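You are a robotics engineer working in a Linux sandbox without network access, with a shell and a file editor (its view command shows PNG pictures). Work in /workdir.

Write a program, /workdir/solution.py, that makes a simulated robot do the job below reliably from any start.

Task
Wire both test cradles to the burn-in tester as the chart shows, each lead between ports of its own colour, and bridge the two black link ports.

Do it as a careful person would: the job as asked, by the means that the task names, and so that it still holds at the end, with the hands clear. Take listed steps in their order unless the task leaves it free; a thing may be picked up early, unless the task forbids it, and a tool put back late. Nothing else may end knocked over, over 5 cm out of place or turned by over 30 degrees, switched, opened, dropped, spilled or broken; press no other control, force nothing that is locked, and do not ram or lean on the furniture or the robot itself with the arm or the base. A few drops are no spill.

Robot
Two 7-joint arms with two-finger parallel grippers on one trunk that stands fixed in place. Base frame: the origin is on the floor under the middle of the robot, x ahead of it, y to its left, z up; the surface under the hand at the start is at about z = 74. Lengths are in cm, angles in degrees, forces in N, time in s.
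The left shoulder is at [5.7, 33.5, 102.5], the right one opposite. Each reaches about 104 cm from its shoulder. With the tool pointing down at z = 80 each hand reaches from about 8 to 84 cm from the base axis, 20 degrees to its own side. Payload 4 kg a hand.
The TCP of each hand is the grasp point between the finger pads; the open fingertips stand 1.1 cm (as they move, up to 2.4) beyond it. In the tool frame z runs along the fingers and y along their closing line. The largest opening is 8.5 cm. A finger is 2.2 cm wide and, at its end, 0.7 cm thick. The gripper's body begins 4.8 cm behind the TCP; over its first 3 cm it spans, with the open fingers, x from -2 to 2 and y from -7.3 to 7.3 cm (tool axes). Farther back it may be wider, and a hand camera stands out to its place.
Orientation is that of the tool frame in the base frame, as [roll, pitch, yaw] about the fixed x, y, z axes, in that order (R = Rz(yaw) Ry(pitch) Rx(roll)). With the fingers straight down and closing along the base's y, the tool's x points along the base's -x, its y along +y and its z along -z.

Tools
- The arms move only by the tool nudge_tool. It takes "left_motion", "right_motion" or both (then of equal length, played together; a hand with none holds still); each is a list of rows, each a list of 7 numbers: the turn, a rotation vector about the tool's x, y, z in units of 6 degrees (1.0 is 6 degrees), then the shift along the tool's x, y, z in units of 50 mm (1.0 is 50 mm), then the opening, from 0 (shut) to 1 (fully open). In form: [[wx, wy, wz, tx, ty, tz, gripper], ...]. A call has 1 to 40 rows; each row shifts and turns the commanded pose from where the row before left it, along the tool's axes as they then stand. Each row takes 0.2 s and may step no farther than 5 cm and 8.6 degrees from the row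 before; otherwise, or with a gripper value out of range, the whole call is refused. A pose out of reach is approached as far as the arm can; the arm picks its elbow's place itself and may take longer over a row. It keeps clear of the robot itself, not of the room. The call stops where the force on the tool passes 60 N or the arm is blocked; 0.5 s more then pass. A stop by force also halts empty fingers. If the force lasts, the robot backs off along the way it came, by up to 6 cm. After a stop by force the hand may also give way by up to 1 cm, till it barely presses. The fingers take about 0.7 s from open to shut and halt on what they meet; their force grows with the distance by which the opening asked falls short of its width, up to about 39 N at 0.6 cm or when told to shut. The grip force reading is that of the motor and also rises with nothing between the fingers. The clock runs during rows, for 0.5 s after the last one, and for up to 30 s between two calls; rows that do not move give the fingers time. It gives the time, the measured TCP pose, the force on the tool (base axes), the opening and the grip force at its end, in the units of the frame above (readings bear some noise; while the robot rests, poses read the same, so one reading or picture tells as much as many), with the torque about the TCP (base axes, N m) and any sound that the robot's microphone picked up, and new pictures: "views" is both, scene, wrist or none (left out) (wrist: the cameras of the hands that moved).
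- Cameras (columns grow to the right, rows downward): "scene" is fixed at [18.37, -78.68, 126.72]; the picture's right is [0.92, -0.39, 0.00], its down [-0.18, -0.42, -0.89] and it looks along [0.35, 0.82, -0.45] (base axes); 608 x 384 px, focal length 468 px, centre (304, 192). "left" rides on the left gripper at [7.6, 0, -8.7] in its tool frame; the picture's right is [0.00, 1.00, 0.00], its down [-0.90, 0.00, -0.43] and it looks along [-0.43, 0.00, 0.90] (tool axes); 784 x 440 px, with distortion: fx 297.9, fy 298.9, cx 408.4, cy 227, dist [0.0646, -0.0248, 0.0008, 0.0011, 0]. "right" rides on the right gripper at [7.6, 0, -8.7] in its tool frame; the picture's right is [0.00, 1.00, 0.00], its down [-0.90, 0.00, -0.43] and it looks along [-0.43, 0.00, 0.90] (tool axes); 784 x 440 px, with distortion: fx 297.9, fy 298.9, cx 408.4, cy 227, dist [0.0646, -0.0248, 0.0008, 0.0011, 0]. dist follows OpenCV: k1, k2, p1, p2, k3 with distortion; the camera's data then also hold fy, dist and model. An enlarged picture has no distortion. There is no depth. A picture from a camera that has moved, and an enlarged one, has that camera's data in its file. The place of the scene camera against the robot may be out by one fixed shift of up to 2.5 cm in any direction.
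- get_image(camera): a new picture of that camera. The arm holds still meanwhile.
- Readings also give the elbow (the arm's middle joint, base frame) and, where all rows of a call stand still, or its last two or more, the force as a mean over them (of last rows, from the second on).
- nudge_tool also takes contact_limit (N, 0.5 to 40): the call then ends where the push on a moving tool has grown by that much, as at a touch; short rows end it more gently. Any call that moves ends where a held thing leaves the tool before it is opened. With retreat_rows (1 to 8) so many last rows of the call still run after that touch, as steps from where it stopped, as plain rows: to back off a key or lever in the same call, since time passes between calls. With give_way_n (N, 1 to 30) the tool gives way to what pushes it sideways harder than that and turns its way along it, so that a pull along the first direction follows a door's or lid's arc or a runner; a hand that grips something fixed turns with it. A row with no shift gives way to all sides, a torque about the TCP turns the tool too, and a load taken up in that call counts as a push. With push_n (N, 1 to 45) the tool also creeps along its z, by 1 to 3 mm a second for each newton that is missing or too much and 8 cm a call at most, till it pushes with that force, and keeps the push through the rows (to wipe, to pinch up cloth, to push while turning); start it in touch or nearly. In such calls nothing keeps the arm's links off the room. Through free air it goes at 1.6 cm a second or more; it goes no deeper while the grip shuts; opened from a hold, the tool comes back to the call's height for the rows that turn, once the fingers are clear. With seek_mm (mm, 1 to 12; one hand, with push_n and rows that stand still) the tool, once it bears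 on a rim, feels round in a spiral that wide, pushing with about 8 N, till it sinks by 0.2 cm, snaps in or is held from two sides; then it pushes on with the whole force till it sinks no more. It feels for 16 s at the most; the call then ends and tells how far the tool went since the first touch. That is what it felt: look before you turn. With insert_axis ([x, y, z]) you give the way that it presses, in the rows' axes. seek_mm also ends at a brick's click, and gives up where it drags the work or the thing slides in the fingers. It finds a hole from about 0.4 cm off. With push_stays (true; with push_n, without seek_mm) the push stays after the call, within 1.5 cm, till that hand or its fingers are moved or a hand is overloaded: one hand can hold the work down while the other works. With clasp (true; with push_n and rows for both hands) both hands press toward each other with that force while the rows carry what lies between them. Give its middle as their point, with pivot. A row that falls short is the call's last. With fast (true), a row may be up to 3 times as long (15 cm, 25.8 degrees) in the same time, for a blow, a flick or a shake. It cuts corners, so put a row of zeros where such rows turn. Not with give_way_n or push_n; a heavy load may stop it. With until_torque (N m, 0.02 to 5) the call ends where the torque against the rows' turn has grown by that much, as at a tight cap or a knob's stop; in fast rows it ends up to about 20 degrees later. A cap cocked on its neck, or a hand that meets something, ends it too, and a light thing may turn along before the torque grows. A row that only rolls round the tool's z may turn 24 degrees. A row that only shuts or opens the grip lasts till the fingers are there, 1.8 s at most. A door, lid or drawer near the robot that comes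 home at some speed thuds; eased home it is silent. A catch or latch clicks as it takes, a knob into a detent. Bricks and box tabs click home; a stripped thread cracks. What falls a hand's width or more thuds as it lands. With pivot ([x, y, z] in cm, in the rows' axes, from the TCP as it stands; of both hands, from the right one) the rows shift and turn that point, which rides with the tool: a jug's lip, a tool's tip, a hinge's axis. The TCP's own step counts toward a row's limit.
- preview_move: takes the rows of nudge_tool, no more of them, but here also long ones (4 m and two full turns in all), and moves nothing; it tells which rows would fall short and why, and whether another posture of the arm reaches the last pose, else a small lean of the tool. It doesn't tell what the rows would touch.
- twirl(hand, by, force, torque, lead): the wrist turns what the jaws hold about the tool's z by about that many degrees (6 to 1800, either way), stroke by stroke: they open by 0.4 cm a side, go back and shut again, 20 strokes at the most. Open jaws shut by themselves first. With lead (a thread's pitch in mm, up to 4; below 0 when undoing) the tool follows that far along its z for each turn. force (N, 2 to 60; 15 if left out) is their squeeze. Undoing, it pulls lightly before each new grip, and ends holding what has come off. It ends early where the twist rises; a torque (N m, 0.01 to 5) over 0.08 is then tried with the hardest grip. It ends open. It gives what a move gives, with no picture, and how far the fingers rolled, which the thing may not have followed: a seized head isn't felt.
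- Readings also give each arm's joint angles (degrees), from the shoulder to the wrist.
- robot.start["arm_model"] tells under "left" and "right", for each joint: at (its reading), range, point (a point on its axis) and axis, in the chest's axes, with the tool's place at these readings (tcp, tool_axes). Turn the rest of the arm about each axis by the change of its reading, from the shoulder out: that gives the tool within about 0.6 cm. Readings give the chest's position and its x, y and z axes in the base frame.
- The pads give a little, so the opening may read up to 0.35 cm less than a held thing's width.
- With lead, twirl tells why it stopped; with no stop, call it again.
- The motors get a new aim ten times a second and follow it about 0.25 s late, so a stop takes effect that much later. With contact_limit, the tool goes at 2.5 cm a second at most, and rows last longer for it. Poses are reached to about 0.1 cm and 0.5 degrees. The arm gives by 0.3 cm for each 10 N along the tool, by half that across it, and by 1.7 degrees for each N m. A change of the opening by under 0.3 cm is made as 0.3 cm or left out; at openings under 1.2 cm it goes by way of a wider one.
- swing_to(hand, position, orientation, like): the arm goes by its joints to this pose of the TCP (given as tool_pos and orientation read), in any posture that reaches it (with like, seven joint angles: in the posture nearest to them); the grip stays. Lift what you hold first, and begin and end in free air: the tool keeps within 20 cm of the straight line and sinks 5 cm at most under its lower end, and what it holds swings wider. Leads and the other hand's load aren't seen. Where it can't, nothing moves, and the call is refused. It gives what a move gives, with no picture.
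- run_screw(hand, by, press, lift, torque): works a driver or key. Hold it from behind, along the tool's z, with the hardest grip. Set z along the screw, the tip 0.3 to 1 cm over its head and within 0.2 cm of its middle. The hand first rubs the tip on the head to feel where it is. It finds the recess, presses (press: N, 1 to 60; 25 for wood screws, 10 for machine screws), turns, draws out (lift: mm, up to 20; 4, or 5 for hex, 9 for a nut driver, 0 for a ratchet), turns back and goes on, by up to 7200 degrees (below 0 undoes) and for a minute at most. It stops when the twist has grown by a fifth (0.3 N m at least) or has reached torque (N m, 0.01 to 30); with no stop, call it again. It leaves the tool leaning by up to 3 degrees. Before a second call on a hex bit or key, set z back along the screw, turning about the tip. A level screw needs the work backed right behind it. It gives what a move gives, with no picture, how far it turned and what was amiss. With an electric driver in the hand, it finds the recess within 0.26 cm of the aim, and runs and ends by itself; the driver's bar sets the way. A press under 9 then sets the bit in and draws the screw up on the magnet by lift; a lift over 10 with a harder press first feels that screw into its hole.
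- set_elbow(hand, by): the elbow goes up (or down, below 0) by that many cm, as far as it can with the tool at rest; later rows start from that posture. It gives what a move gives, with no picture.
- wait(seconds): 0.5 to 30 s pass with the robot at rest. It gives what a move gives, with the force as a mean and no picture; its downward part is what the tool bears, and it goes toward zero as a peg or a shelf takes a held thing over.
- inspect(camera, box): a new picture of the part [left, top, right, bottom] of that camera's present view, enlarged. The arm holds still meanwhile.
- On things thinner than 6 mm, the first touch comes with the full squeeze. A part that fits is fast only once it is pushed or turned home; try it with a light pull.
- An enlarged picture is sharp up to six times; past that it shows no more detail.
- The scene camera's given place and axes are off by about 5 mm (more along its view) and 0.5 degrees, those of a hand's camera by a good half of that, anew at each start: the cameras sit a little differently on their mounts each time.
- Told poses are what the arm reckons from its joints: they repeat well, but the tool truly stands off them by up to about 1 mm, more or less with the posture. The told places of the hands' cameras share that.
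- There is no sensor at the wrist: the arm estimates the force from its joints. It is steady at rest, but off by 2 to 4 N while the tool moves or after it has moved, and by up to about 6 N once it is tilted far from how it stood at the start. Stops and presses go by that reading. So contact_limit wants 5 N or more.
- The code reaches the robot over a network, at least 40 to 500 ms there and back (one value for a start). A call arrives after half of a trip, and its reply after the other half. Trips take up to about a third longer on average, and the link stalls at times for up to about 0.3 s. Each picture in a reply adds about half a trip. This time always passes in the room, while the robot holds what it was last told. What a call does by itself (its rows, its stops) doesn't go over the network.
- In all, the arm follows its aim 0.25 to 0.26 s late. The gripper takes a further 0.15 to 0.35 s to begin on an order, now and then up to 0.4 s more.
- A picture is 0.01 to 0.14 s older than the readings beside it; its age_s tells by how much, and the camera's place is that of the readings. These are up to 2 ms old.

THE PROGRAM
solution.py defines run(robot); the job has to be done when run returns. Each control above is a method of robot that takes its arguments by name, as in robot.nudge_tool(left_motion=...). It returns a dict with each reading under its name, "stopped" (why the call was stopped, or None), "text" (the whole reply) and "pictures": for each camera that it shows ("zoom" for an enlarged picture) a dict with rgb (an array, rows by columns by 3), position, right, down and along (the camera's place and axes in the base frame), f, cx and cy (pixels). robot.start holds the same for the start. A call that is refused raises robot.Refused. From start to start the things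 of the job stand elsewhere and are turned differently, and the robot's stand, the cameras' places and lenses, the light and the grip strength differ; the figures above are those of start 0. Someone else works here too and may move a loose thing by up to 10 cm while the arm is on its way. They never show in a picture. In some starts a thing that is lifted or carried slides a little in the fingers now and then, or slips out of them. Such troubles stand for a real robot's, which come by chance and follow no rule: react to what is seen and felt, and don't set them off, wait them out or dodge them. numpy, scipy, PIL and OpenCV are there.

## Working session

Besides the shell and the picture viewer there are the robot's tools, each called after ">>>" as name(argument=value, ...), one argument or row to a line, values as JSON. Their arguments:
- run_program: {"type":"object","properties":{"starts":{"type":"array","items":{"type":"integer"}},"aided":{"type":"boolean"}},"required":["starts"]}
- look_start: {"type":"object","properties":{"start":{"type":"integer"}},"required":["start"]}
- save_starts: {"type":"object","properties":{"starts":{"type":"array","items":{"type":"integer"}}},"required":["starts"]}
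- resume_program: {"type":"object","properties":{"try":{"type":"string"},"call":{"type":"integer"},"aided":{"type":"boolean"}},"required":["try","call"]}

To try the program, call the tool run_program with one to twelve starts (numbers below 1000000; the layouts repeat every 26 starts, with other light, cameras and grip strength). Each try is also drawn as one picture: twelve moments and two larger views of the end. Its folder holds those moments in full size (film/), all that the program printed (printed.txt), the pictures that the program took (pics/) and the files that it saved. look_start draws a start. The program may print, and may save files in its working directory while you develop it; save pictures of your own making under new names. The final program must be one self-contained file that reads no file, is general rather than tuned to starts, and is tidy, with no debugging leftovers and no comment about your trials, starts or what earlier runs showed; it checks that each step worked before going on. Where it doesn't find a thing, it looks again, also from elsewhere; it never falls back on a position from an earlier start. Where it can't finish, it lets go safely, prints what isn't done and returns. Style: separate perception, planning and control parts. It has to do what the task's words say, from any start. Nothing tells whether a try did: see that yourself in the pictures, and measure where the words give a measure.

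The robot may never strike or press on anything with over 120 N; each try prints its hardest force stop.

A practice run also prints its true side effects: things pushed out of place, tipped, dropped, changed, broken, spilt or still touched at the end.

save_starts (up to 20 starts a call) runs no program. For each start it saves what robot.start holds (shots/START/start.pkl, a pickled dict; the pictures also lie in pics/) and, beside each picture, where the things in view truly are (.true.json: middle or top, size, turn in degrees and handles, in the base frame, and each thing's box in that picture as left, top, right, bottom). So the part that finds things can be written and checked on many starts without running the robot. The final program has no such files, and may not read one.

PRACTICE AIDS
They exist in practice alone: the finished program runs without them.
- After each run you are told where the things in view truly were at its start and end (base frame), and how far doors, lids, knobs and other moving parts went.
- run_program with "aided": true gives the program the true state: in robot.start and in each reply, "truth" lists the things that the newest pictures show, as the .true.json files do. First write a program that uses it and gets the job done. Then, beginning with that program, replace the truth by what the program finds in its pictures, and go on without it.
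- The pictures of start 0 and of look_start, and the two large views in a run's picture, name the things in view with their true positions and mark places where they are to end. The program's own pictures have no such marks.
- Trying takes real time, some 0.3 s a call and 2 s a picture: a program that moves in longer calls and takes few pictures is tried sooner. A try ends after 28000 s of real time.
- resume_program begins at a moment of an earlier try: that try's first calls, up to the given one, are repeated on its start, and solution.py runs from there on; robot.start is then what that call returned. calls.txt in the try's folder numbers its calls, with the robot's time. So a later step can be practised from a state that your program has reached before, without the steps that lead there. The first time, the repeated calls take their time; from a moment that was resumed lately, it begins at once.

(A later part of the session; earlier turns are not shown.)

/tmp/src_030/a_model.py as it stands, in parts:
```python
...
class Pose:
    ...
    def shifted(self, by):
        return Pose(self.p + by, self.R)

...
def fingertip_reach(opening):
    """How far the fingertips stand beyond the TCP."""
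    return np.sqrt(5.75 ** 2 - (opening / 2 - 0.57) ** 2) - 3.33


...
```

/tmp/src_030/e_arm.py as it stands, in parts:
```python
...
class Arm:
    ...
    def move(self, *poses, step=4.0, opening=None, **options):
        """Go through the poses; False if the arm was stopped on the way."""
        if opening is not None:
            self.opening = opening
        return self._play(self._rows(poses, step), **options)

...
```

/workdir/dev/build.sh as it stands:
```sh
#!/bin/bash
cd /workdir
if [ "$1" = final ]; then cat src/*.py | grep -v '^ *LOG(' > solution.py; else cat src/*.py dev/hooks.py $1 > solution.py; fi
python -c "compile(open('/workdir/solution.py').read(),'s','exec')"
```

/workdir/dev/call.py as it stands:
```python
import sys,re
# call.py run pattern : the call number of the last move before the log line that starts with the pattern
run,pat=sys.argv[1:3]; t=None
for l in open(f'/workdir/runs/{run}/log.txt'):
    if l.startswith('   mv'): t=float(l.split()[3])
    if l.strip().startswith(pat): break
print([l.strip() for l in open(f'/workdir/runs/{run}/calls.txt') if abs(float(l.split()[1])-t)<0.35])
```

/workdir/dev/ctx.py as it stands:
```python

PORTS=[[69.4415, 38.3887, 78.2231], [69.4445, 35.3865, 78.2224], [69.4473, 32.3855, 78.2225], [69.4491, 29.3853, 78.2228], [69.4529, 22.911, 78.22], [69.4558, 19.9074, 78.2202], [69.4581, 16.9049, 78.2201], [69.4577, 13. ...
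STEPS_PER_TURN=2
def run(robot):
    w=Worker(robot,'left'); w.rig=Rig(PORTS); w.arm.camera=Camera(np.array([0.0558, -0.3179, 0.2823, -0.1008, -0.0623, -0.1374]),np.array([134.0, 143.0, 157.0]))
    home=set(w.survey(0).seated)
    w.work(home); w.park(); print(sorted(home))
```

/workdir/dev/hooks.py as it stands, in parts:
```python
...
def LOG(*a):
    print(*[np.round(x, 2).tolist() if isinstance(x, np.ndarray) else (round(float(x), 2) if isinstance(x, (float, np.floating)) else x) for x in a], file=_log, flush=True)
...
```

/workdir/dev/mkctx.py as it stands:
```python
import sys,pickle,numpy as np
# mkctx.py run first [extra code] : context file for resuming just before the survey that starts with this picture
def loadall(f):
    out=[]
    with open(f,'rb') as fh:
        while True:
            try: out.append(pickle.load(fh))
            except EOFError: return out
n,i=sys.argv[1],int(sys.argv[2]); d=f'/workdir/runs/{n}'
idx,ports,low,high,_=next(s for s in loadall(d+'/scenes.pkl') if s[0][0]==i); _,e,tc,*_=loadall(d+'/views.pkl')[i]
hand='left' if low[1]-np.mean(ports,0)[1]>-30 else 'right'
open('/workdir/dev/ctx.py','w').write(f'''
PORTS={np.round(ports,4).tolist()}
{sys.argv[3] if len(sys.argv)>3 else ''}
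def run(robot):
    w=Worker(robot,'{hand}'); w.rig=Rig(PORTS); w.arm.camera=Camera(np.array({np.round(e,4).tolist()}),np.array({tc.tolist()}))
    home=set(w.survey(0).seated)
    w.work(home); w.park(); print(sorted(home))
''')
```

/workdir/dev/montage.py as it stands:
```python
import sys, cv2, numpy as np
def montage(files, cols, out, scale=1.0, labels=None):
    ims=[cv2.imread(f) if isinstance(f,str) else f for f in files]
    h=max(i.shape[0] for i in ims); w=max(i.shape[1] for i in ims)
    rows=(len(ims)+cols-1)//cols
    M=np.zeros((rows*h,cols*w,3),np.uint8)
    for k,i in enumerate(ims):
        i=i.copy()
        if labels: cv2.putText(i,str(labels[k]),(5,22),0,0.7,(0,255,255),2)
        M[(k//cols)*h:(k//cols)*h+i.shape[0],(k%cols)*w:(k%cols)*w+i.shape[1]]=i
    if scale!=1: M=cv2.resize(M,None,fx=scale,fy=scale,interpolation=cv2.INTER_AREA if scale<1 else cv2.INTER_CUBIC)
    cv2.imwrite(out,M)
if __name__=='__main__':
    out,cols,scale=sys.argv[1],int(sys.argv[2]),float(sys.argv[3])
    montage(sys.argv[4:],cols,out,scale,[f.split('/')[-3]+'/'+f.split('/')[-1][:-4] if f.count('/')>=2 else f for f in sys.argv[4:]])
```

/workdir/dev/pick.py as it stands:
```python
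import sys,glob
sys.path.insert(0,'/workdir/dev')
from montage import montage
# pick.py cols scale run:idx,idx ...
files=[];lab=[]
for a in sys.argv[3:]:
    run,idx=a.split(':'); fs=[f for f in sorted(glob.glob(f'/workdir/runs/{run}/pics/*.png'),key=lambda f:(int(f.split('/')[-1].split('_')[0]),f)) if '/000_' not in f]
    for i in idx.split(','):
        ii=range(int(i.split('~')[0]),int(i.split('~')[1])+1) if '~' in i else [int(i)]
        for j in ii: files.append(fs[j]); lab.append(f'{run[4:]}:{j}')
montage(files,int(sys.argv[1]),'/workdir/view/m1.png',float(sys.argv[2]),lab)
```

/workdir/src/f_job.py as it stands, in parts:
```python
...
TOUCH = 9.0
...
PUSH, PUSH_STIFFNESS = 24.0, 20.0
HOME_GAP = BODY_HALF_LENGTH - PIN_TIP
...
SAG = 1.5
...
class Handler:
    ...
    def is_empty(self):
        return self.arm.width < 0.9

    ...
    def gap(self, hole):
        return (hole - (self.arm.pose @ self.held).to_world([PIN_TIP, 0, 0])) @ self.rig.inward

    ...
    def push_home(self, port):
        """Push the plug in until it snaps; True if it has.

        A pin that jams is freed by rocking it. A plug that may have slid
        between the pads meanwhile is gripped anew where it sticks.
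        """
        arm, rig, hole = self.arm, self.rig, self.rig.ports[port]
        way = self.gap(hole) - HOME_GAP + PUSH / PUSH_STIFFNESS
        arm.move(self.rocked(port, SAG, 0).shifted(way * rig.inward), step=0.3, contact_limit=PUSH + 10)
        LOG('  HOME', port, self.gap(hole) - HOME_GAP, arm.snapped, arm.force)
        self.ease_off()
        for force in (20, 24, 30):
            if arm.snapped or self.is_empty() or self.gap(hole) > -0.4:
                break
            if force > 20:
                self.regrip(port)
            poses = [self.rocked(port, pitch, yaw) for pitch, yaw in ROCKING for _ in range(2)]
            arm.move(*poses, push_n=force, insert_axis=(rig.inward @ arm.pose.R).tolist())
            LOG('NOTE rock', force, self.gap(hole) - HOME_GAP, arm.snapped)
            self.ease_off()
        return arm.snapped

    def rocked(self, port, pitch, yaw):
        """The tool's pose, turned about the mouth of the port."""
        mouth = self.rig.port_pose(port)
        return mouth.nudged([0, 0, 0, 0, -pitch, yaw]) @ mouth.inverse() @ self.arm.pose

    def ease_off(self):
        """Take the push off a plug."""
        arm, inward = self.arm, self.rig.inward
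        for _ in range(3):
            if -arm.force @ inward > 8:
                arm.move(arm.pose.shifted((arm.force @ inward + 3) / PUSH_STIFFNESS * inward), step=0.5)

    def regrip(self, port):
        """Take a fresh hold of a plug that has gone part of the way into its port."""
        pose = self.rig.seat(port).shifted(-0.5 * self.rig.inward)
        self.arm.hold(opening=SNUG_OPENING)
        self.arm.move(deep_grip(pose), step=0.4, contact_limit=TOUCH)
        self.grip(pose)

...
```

>>> resume_program(
  try="030_start170",
  call=520,
  aided=false,
)

```text
start 170: the program ran to its end; ended at 1161 s after 71 calls; force stops 0; side effects: none; picture: runs/032_start170/film.png
truly, at the start (base frame, cm): red test lead middle [46.3, 32.7, 74.3]; red test plug middle [58.1, 34.5, 74.6], turned -91.0 degrees; red test plug middle [57.2, 30.5, 74.6], turned -91.0 degrees; blue test lead middle [45.7, 13.9, 74.4]; blue test plug middle [56.9, 17.9, 74.7], turned -79.0 degrees; blue test plug middle [56.8, 13.7, 74.7], turned -81.0 degrees; green test lead middle [49.6, 41.2, 74.3]; green test plug middle [61.4, 42.6, 74.6], turned -93.0 degrees; green test plug middle [60.4, 38.6, 74.6], turned -93.0 degrees; yellow test lead middle [53.0, 27.1, 74.3]; yellow test plug middle [64.7, 30.1, 74.6], turned -91.0 degrees; yellow test plug middle [63.8, 26.1, 74.6], turned -91.0 degrees; red test lead middle [43.5, -12.5, 74.3]; red test plug middle [55.4, -12.4, 74.6], turned -99.0 degrees; red test plug middle [54.0, -16.3, 74.6], turned -99.0 degrees; blue test lead middle [44.5, 3.9, 74.3]
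truly, at the end (base frame, cm): red test lead middle [57.8, 30.9, 76.1]; red test plug middle [68.3, 38.5, 78.2], turned -90.0 degrees; red test plug middle [68.3, 23.0, 78.2], turned -91.0 degrees; blue test lead middle [61.4, 25.1, 77.9]; blue test plug middle [68.3, 20.0, 78.2], turned -90.0 degrees; blue test plug middle [68.3, 35.5, 78.2], turned -89.0 degrees; green test lead middle [48.4, 40.4, 74.3]; green test plug middle [58.7, 41.7, 74.6], turned -102.0 degrees; green test plug middle [60.4, 38.6, 74.6], turned -93.0 degrees; yellow test lead middle [55.3, 15.1, 75.3]; yellow test plug middle [58.4, 28.4, 74.6], turned -35.0 degrees; yellow test plug middle [68.3, 14.0, 78.2], turned -90.0 degrees; red test lead middle [43.5, -12.5, 74.3]; red test plug middle [55.4, -12.4, 74.6], turned -99.0 degrees; red test plug middle [54.0, -16.3, 74.6], turned -99.0 degrees; blue test lead middle [44.5, 3.9, 74.3]
[0, 1, 4, 5, 7, 8, 9]
```

```bash
cd /workdir/dev; python sum.py 032 -v | cut -c1-200; grep -A26 "NOTE LEAN" ../runs/032_start170/log.txt | cut -c1-200 | head -30; python pick.py 4 0.6 032_start170:12~16; python mkctx.py 030_start170 144 "STEPS_PER_TURN=1";  python call.py 030_start170 "SCENE 144"; ./build.sh dev/ctx.py
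```

```text
== 032_start170 L14 2 steps 0 slides t 1161.0 wall 90916 91023 [0, 1, 4, 5, 7, 8, 9]
  6 blu(62,22|71)>1 g1.9 e[-4.1,-0.8]
  15 yel(58,25|3)>7 g2.5 e[-3.0,-0.1]
['463 895.5 s nudge_tool', '464 895.6 s get_image']
```

View /workdir/view/m1.png

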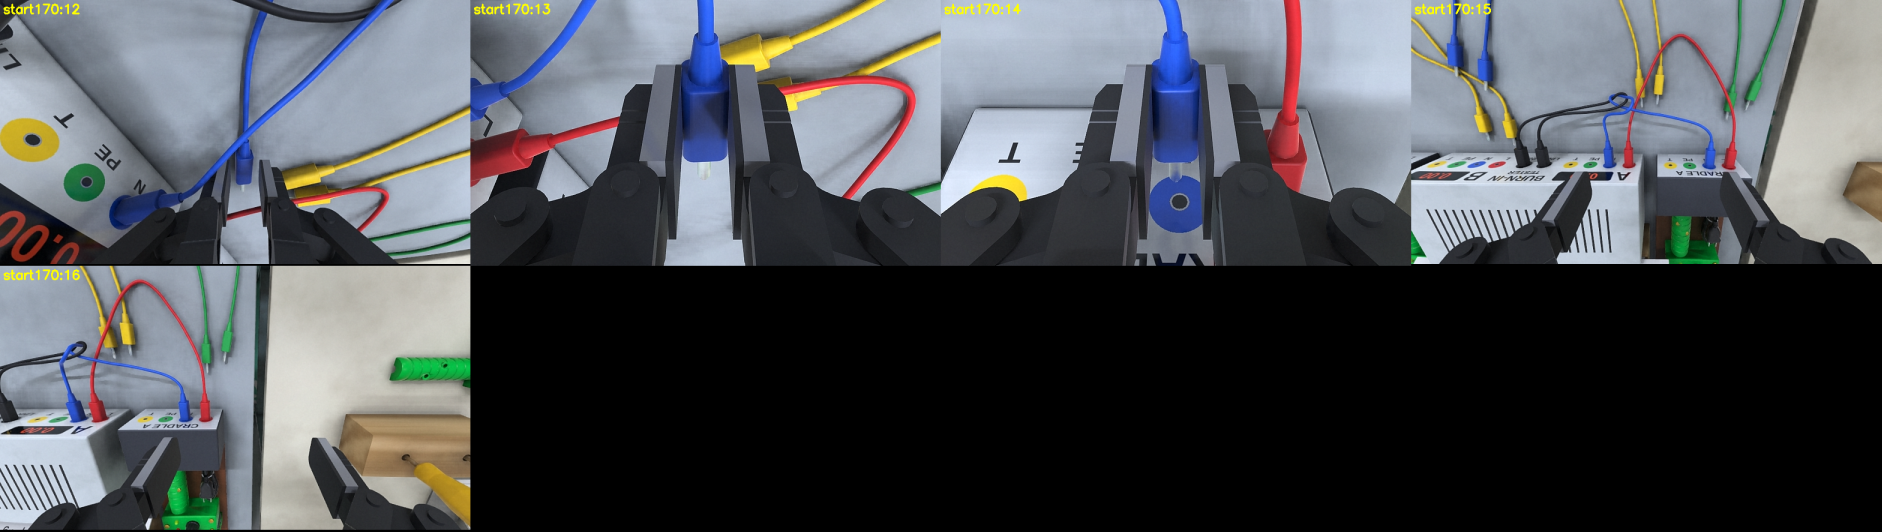

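>>> resume_program(
  try="030_start170",
  call=463,
  aided=false,
)

```text
start 170: the program ran to its end; ended at 977 s after 42 calls; force stops 0; side effects: none; picture: runs/033_start170/film.png
truly, at the start (base frame, cm): red test lead middle [46.3, 32.7, 74.3]; red test plug middle [58.1, 34.5, 74.6], turned -91.0 degrees; red test plug middle [57.2, 30.5, 74.6], turned -91.0 degrees; blue test lead middle [45.7, 13.9, 74.4]; blue test plug middle [56.9, 17.9, 74.7], turned -79.0 degrees; blue test plug middle [56.8, 13.7, 74.7], turned -81.0 degrees; green test lead middle [49.6, 41.2, 74.3]; green test plug middle [61.4, 42.6, 74.6], turned -93.0 degrees; green test plug middle [60.4, 38.6, 74.6], turned -93.0 degrees; yellow test lead middle [53.0, 27.1, 74.3]; yellow test plug middle [64.7, 30.1, 74.6], turned -91.0 degrees; yellow test plug middle [63.8, 26.1, 74.6], turned -91.0 degrees; red test lead middle [43.5, -12.5, 74.3]; red test plug middle [55.4, -12.4, 74.6], turned -99.0 degrees; red test plug middle [54.0, -16.3, 74.6], turned -99.0 degrees; blue test lead middle [44.5, 3.9, 74.3]
truly, at the end (base frame, cm): red test lead middle [59.1, 28.9, 76.7]; red test plug middle [68.3, 38.5, 78.2], turned -90.0 degrees; red test plug middle [68.3, 23.0, 78.2], turned -91.0 degrees; blue test lead middle [60.9, 25.1, 77.6]; blue test plug middle [68.3, 20.0, 78.2], turned -90.0 degrees; blue test plug middle [67.7, 35.4, 78.1], turned -87.0 degrees; green test lead middle [48.4, 40.4, 74.3]; green test plug middle [58.7, 41.7, 74.6], turned -102.0 degrees; green test plug middle [60.4, 38.6, 74.6], turned -93.0 degrees; yellow test lead middle [47.1, 24.4, 74.3]; yellow test plug middle [57.9, 27.5, 74.6], turned -95.0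 degrees; yellow test plug middle [58.4, 24.7, 74.6], turned -87.0 degrees; red test lead middle [43.5, -12.5, 74.3]; red test plug middle [55.4, -12.4, 74.6], turned -99.0 degrees; red test plug middle [54.0, -16.3, 74.6], turned -99.0 degrees; blue test lead middle [44.5, 3.9, 74.3]
Looking again for the blue plug: the plug would not come out again.
[0, 4, 5, 8, 9]
```

```bash
cd /workdir/dev; python sum.py 033 -v | cut -c1-200; grep -A46 "^STEP" ../runs/033_start170/log.txt | cut -c1-220 | head -50; python pick.py 4 0.6 033_start170:12~14
```

```text
== 033_start170 L14 1 steps 0 slides t 977.3 wall 91902 91923 [0, 4, 5, 8, 9]
  6 blu(64,23|65)>1 g3.9 e[-0.4,5.4] NOTE LEAN -12 FAILED the plug would not come out again
STEP blue [63.64, 22.55, 74.77] 65 port 1 cost -10.13 3.87 open 2.1 tip 0.16 entry [-0.48, 5.48, 0.0] place [63.16, 28.03, 74.65] tow False rank 0

NOTE LEAN -12
   mv l t 935.8 16 {} [60.41, 28.66, 87.62] [-167.8, -0.1, -114.7] F [-0.7, 0.7, 0.4] w 0.0 j7 94.8 []
   mv l t 943.3 19 {'contact_limit': 9.0} [62.38, 21.79, 78.37] [-167.8, 9.5, -113.0] F [0.7, 2.9, 0.3] w 0.0 j7 72.6 []
   mv l t 944.7 2 {} [62.22, 21.94, 78.3] [-168.0, 9.5, -113.0] F [-2.2, 2.2, 0.9] w 2.09 j7 72.6 []
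  ready 12 q 0.82 [0.11, -0.06, -0.0] -2.28
   mv l t 946.4 4 {'contact_limit': 9.0} [62.97, 21.86, 77.21] [-167.5, 10.1, -115.3] F [-4.5, 0.3, 7.5] w 2.05 j7 73.6 []
   mv l t 947.9 2 {} [63.1, 21.83, 77.22] [-167.3, 10.1, -115.3] F [0.1, -0.8, 4.4] w 1.29 j7 73.7 []
   mv l t 953.6 14 {'contact_limit': 12.0} [60.86, 27.01, 83.71] [-167.6, 10.0, -115.0] F [0.9, 0.8, 0.3] w 1.29 j7 80.8 []
  sight 13 q 0.8 [-0.01, 0.01, -0.01] [-0.0, -0.05, 0.0]
   mv l t 959.5 20 {'contact_limit': 12.0} [64.27, 35.29, 80.76] [-180.0, 10.0, 179.9] F [0.7, 0.2, 2.8] w 1.29 j7 150.9 []
  sight 14 q 0.75 [0.04, -0.06, -0.0] [-0.02, 0.03, 0.1]
  hole [402.61, 315.22]
   mv l t 960.8 2 {'contact_limit': 9.0} [64.88, 35.56, 80.78] [-179.8, 10.4, 179.9] F [0.2, -2.0, 1.6] w 1.29 j7 151.5 []
   mv l t 962.5 5 {'contact_limit': 9.0} [65.85, 35.37, 80.77] [179.6, 9.9, 179.8] F [-5.1, 1.5, 3.5] w 1.29 j7 152.1 []
  gap -0.42 [-5.1, 1.5, 3.5]
   mv l t 964.7 8 {'contact_limit': 34.0} [67.93, 35.71, 81.3] [179.7, 10.9, -179.9] F [-0.7, 0.3, 2.6] w 0.0 j7 153.6 ['stopped in row 8 (left hand): the held thing left the tool; the commanded pose is now the measured 
  HOME 1 -0.95 False [-0.7, 0.3, 2.6]
   mv l t 967.4 10 {} [63.97, 35.73, 81.23] [179.7, 11.0, -180.0] F [2.3, 0.0, -0.2] w 0.0 j7 150.2 []
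   mv l t 969.1 2 {} [63.96, 35.73, 81.22] [179.7, 10.9, -179.9] F [2.5, 0.0, -0.1] w 1.6 j7 150.2 []
   mv l t 975.5 15 {'contact_limit': 9.0} [61.21, 35.65, 95.63] [179.7, 11.0, -179.9] F [1.7, 0.8, -0.4] w 1.6 j7 157.5 []
FAILED the plug would not come out again
   mv l t 977.3 5 {} [44.96, 40.0, 102.06] [-179.8, 9.9, 179.9] F [0.6, -1.3, 1.2] w 8.51 j7 168.6 []
```

View /workdir/view/m1.png

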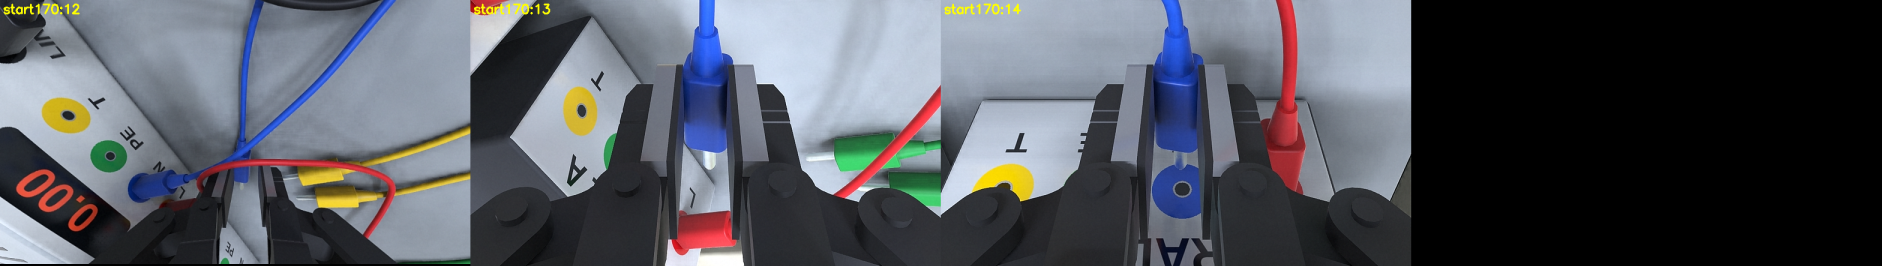

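```bash
cd /workdir/dev; cat > t32.py <<'EOF'
import glob,re,collections,numpy as np
rows=[]
for d in sorted(glob.glob('/workdir/runs/02[56]*')+glob.glob('/workdir/runs/03[03]*')):
    L=open(d+'/log.txt').read().split('\n')
    for k,l in enumerate(L):
        if l.startswith('  HOME') and L[k-2].startswith('  gap'):
            z=float(re.search(r'\} \[\S+, \S+, (\S+)\]',L[k-3])[1]); w=float(re.search(r' w (\S+)',L[k-1])[1]); p=l.split()
            rows.append((z,w<0.9,p[3]=='True',float(p[2]),d.split('/')[-1]))
Z=np.array([r[:4] for r in rows])
for a,b in zip([79,80.0,80.15,80.3,80.4,80.5,80.6,80.7],[80.0,80.15,80.3,80.4,80.5,80.6,80.7,82]):
    m=(Z[:,0]>=a)&(Z[:,0]<b); print(a,b,m.sum(),'slipped',int(Z[m,1].sum()),'snapped at once',int(Z[m,2].sum()))
print([r for r in rows if r[1]])
EOF
python t32.py; ls /tmp/sc | wc -l
```

```text
79 80.0 0 slipped 0 snapped at once 0
80.0 80.15 4 slipped 0 snapped at once 2
80.15 80.3 234 slipped 0 snapped at once 221
80.3 80.4 228 slipped 0 snapped at once 222
80.4 80.5 34 slipped 0 snapped at once 30
80.5 80.6 24 slipped 0 snapped at once 24
80.6 80.7 6 slipped 0 snapped at once 3
80.7 82 14 slipped 1 snapped at once 5
[(80.77, True, False, -0.95, '033_start170')]
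30
```

```bash
cd /workdir; python - <<'EOF'
p='/workdir/src/f_job.py'; s=open(p).read()
a=s.index('        A pin that jams is freed'); b=s.index('            poses = [self.rocked(port, pitch, yaw)')
s=s[:a]+'''        A pin that jams is freed by rocking it. A plug that is held only by its
        top, or may have slid between the pads, is gripped anew where it sticks.
        """
        arm, rig, hole = self.arm, self.rig, self.rig.ports[port]
        shallow = self.held.p[2] > fingertip_reach(arm.width) + 0.1
        push, limit = (0.0, TOUCH + 3) if shallow else (PUSH, PUSH + 10)
        way = self.gap(hole) - HOME_GAP + push / PUSH_STIFFNESS
        arm.move(self.rocked(port, SAG * push / PUSH, 0).shifted(way * rig.inward), step=0.3, contact_limit=limit)
        LOG('  HOME', port, self.gap(hole) - HOME_GAP, arm.snapped, arm.force, self.held.p)
        LOG(*['NOTE shallow'] * int(shallow))
        self.ease_off()
        for force in (20, 24, 30):
            if arm.snapped or self.is_empty() or self.gap(hole) > -0.4:
                break
            if shallow or force > 20:
                self.regrip(port)
'''+s[b:]
open(p,'w').write(s)
EOF
cd dev; ./build.sh dev/ctx.py
```

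```text
(no output)
```

>>> resume_program(
  try="030_start170",
  call=463,
  aided=false,
)

```text
start 170: the program ran to its end; ended at 987 s after 47 calls; force stops 0; side effects: none; picture: runs/034_start170/film.png
truly, at the start (base frame, cm): red test lead middle [46.3, 32.7, 74.3]; red test plug middle [58.1, 34.5, 74.6], turned -91.0 degrees; red test plug middle [57.2, 30.5, 74.6], turned -91.0 degrees; blue test lead middle [45.7, 13.9, 74.4]; blue test plug middle [56.9, 17.9, 74.7], turned -79.0 degrees; blue test plug middle [56.8, 13.7, 74.7], turned -81.0 degrees; green test lead middle [49.6, 41.2, 74.3]; green test plug middle [61.4, 42.6, 74.6], turned -93.0 degrees; green test plug middle [60.4, 38.6, 74.6], turned -93.0 degrees; yellow test lead middle [53.0, 27.1, 74.3]; yellow test plug middle [64.7, 30.1, 74.6], turned -91.0 degrees; yellow test plug middle [63.8, 26.1, 74.6], turned -91.0 degrees; red test lead middle [43.5, -12.5, 74.3]; red test plug middle [55.4, -12.4, 74.6], turned -99.0 degrees; red test plug middle [54.0, -16.3, 74.6], turned -99.0 degrees; blue test lead middle [44.5, 3.9, 74.3]
truly, at the end (base frame, cm): red test lead middle [59.1, 29.0, 76.5]; red test plug middle [68.3, 38.5, 78.2], turned -90.0 degrees; red test plug middle [68.3, 23.0, 78.2], turned -91.0 degrees; blue test lead middle [61.3, 25.3, 77.4]; blue test plug middle [68.3, 20.0, 78.2], turned -90.0 degrees; blue test plug middle [68.3, 35.5, 78.2], turned -89.0 degrees; green test lead middle [48.4, 40.4, 74.3]; green test plug middle [58.7, 41.7, 74.6], turned -102.0 degrees; green test plug middle [60.4, 38.6, 74.6], turned -93.0 degrees; yellow test lead middle [47.1, 24.4, 74.3]; yellow test plug middle [57.9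, 27.5, 74.6], turned -95.0 degrees; yellow test plug middle [58.4, 24.7, 74.6], turned -87.0 degrees; red test lead middle [43.5, -12.5, 74.3]; red test plug middle [55.4, -12.4, 74.6], turned -99.0 degrees; red test plug middle [54.0, -16.3, 74.6], turned -99.0 degrees; blue test lead middle [44.5, 3.9, 74.3]
[0, 1, 4, 5, 8, 9]
```

```bash
cd /workdir/dev; grep -A46 "^STEP" ../runs/034_start170/log.txt | cut -c1-200 | sed -n '3,26p'; python mkctx.py 030_start170 144 "STEPS_PER_TURN=1; GRIPS=GRIPS[-1:]"; ./build.sh dev/ctx.py
```

```text
NOTE LEAN -12
   mv l t 936.3 16 {} [60.38, 28.65, 87.6] [-167.7, 0.0, -115.0] F [0.7, 1.0, 2.1] w 0.0 j7 95.1 []
   mv l t 943.7 19 {'contact_limit': 9.0} [62.3, 21.71, 78.41] [-167.9, 9.5, -113.6] F [0.2, 2.3, -0.1] w 0.0 j7 73.2 []
   mv l t 945.4 2 {} [62.2, 21.85, 78.33] [-168.1, 9.6, -113.6] F [-3.3, 2.2, 2.3] w 2.09 j7 73.2 []
  ready 12 q 0.71 [0.11, -0.05, 0.0] -2.42
   mv l t 947.0 4 {'contact_limit': 9.0} [62.92, 21.94, 77.19] [-167.6, 9.6, -115.5] F [-4.5, 1.2, 5.5] w 2.05 j7 74.6 []
   mv l t 948.5 2 {} [63.03, 21.92, 77.16] [-167.5, 9.8, -115.5] F [-0.8, -0.5, 3.8] w 1.33 j7 74.4 []
   mv l t 954.2 14 {'contact_limit': 12.0} [60.8, 27.06, 83.7] [-167.5, 9.7, -115.5] F [0.6, 1.1, 0.2] w 1.33 j7 81.8 []
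  sight 13 q 0.8 [0.0, 0.04, -0.01] [0.01, -0.04, -0.04]
   mv l t 960.0 19 {'contact_limit': 12.0} [64.33, 35.25, 80.78] [179.9, 9.9, -180.0] F [0.3, 0.7, 1.7] w 1.33 j7 150.8 []
  sight 14 q 0.8 [0.07, -0.08, 0.01] [-0.02, -0.05, 0.14]
  hole [403.47, 311.31]
   mv l t 961.4 2 {'contact_limit': 9.0} [64.96, 35.49, 80.67] [179.9, 9.9, -180.0] F [1.9, 1.2, 1.9] w 1.33 j7 151.5 []
   mv l t 963.0 5 {'contact_limit': 9.0} [65.88, 35.37, 80.76] [-179.8, 10.2, 180.0] F [-2.8, -1.0, 2.0] w 1.33 j7 152.2 []
  gap -0.45 [-2.8, -1.0, 2.0]
   mv l t 964.4 4 {'contact_limit': 12.0} [66.54, 35.42, 80.65] [-179.9, 9.5, -179.9] F [-11.4, -0.1, 3.5] w 1.33 j7 153.3 []
  HOME 1 0.52 False [-11.4, -0.1, 3.5] [-0.55, -0.04, 2.65]
NOTE shallow
   mv l t 965.3 1 {} [66.52, 35.42, 80.63] [-179.9, 9.9, -179.9] F [-3.0, -0.4, 1.4] w 1.33 j7 152.8 []
   mv l t 967.1 2 {} [66.52, 35.42, 80.64] [-179.9, 9.9, -179.8] F [0.6, 0.7, 1.1] w 1.86 j7 152.7 []
   mv l t 968.4 3 {'contact_limit': 9.0} [66.89, 35.46, 79.93] [-179.7, 10.3, 179.8] F [1.1, 1.3, 2.2] w 1.86 j7 153.0 []
   mv l t 969.8 2 {} [66.89, 35.49, 79.93] [-179.8, 10.3, 179.9] F [0.8, 1.9, 1.0] w 1.37 j7 152.8 []
   mv l t 975.6 26 {'push_n': 20, 'insert_axis': [-0.9838819600194703, 0.0031254474800671344, 0.1787918351779376]} [67.62, 35.5, 79.92] [179.9, 9.3, 179.9] F [-19.4, 3.5, 7.2] w 1.29 j7 154.0 ['heard:
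NOTE rock 20 -0.2 True
```

>>> resume_program(
  try="030_start170",
  call=463,
  aided=false,
)

```text
start 170: the program ran to its end; ended at 968 s after 37 calls; force stops 0; side effects: none; picture: runs/035_start170/film.png
truly, at the start (base frame, cm): red test lead middle [46.3, 32.7, 74.3]; red test plug middle [58.1, 34.5, 74.6], turned -91.0 degrees; red test plug middle [57.2, 30.5, 74.6], turned -91.0 degrees; blue test lead middle [45.7, 13.9, 74.4]; blue test plug middle [56.9, 17.9, 74.7], turned -79.0 degrees; blue test plug middle [56.8, 13.7, 74.7], turned -81.0 degrees; green test lead middle [49.6, 41.2, 74.3]; green test plug middle [61.4, 42.6, 74.6], turned -93.0 degrees; green test plug middle [60.4, 38.6, 74.6], turned -93.0 degrees; yellow test lead middle [53.0, 27.1, 74.3]; yellow test plug middle [64.7, 30.1, 74.6], turned -91.0 degrees; yellow test plug middle [63.8, 26.1, 74.6], turned -91.0 degrees; red test lead middle [43.5, -12.5, 74.3]; red test plug middle [55.4, -12.4, 74.6], turned -99.0 degrees; red test plug middle [54.0, -16.3, 74.6], turned -99.0 degrees; blue test lead middle [44.5, 3.9, 74.3]
truly, at the end (base frame, cm): red test lead middle [58.8, 28.8, 76.7]; red test plug middle [68.3, 38.5, 78.2], turned -90.0 degrees; red test plug middle [68.3, 23.0, 78.2], turned -91.0 degrees; blue test lead middle [57.5, 17.8, 75.5]; blue test plug middle [68.3, 20.0, 78.2], turned -90.0 degrees; blue test plug middle [62.6, 27.4, 74.7], turned -24.0 degrees; green test lead middle [48.4, 40.4, 74.3]; green test plug middle [58.7, 41.7, 74.6], turned -102.0 degrees; green test plug middle [60.4, 38.6, 74.6], turned -93.0 degrees; yellow test lead middle [46.9, 24.4, 74.3]; yellow test plug middle [57.9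, 27.5, 74.6], turned -95.0 degrees; yellow test plug middle [58.2, 24.3, 74.6], turned -91.0 degrees; red test lead middle [43.5, -12.5, 74.3]; red test plug middle [55.4, -12.4, 74.6], turned -99.0 degrees; red test plug middle [54.0, -16.3, 74.6], turned -99.0 degrees; blue test lead middle [44.5, 3.9, 74.3]
Looking again for the blue plug: the plug slipped out.
[0, 4, 5, 8, 9]
```

```bash
cd /workdir/dev; grep -A46 "^STEP" ../runs/035_start170/log.txt | cut -c1-230 | sed -n '1,16p'; python pick.py 2 1 035_start170:12 034_start170:12
```

```text
STEP blue [63.64, 22.54, 74.75] 64 port 1 cost -9.23 4.77 open 2.1 tip 0.15 entry [-0.4, 5.49, 0.0] place [63.24, 28.03, 74.65] tow False rank 0

NOTE LEAN -20
   mv l t 936.6 17 {} [58.52, 29.47, 87.7] [-160.3, -0.2, -115.8] F [-0.6, 0.4, 3.1] w 0.0 j7 99.3 []
   mv l t 944.2 20 {'contact_limit': 9.0} [61.93, 22.11, 78.46] [-159.4, 9.4, -112.3] F [2.3, 2.7, 0.3] w 0.0 j7 75.1 []
   mv l t 945.9 2 {} [61.74, 22.13, 78.36] [-159.6, 9.4, -112.4] F [-2.0, 0.9, 2.0] w 2.09 j7 75.1 []
  ready 12 q 0.76 [0.08, -0.05, 0.0] -0.15
   mv l t 947.5 4 {'contact_limit': 9.0} [62.52, 21.99, 77.09] [-159.5, 9.4, -112.5] F [-5.2, 1.3, 3.6] w 2.05 j7 74.9 []
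   mv l t 949.0 2 {} [62.66, 22.12, 77.13] [-159.5, 9.5, -112.5] F [-2.6, -0.5, 3.3] w 1.33 j7 75.0 []
   mv l t 955.2 15 {'contact_limit': 12.0} [59.58, 27.54, 83.99] [-159.5, 9.5, -112.5] F [1.4, 0.8, 0.9] w 1.29 j7 81.1 []
  sight 13 q 0.7 [0.09, 0.04, -0.0] [0.02, 0.32, -0.1]
   mv l t 958.2 20 {'contact_limit': 12.0} [62.11, 31.65, 83.71] [-170.6, 12.9, -148.7] F [0.0, 0.7, 2.5] w 0.0 j7 121.7 ['heard: thud', 'stopped in row 10 (left hand): the held thing left the tool; the commanded pose is now the m
   mv l t 959.6 2 {} [62.13, 31.68, 83.7] [-170.6, 13.0, -148.6] F [1.1, 1.0, 2.7] w 1.6 j7 121.6 []
   mv l t 965.3 13 {'contact_limit': 9.0} [58.61, 31.96, 95.83] [-170.6, 13.0, -148.5] F [1.5, 0.8, 1.0] w 1.6 j7 129.0 []
FAILED the plug slipped out
   mv l t 967.6 8 {} [45.07, 40.05, 102.0] [179.8, 10.0, 179.9] F [1.5, 0.5, 3.2] w 8.51 j7 175.0 []
```

View /workdir/view/m1.png

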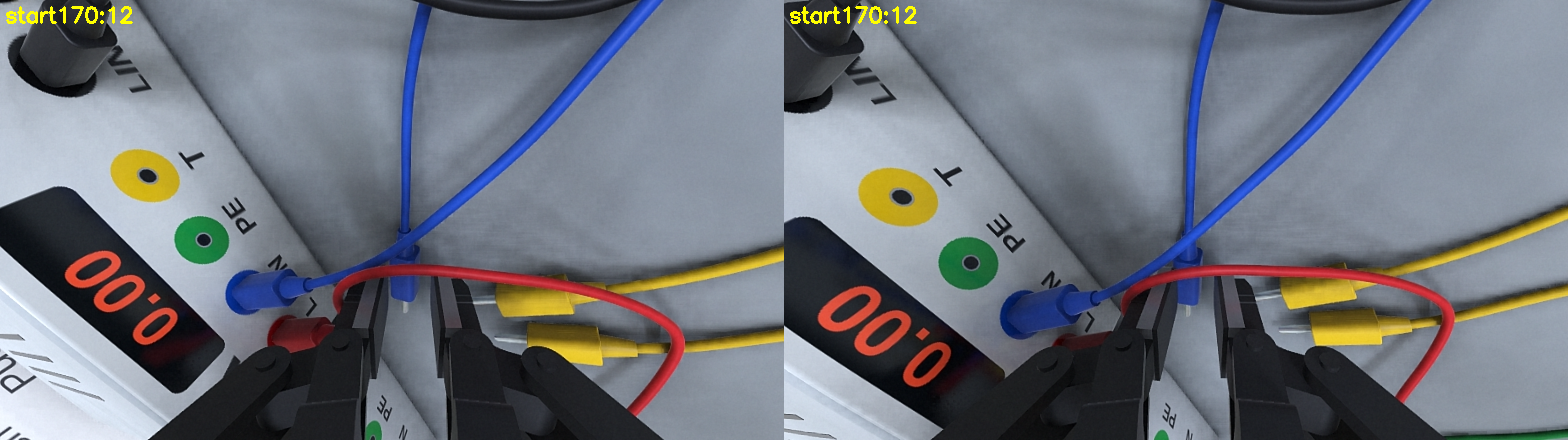

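```bash
cd /workdir; ls; ls src dev; wc -l src/*; ls /tmp/sc | wc -l; cat dev/build.sh
```

```text
dev
pics
runs
shots
solution.py
src
start0
view
dev:
base.py
build.sh
call.py
cam.py
ctx.py
ctx_013_start119.py
ctx_013_start127.py
ctx_013_start128.py
ctx_144.py
hooks.py
lg.sh
mkctx.py
montage.py
off.py
pick.py
show.sh
story.py
sum.py
t1.py
t10.py
t11.py
t12.py
t13.py
t14.py
t15.py
t16.py
t17.py
t18.py
t19.py
t2.py
t20.py
t21.py
t22.py
t23.py
t24.py
t25.py
t26.py
t27.py
t28.py
t29.py
t3.py
t30.py
t31.py
t32.py
t4.py
t5.py
t6.py
t7.py
t8.py
t9.py
x1.py
x2.py
x3.py
x4.py
x5.py

src:
a_model.py
b_view.py
c_leads.py
d_plan.py
e_arm.py
f_job.py
  160 src/a_model.py
  241 src/b_view.py
  372 src/c_leads.py
  511 src/d_plan.py
  109 src/e_arm.py
  407 src/f_job.py
 1800 total
36
#!/bin/bash
cd /workdir
if [ "$1" = final ]; then cat src/*.py | grep -v '^ *LOG(' > solution.py; else cat src/*.py dev/hooks.py $1 > solution.py; fi
python -c "compile(open('/workdir/solution.py').read(),'s','exec')"
```

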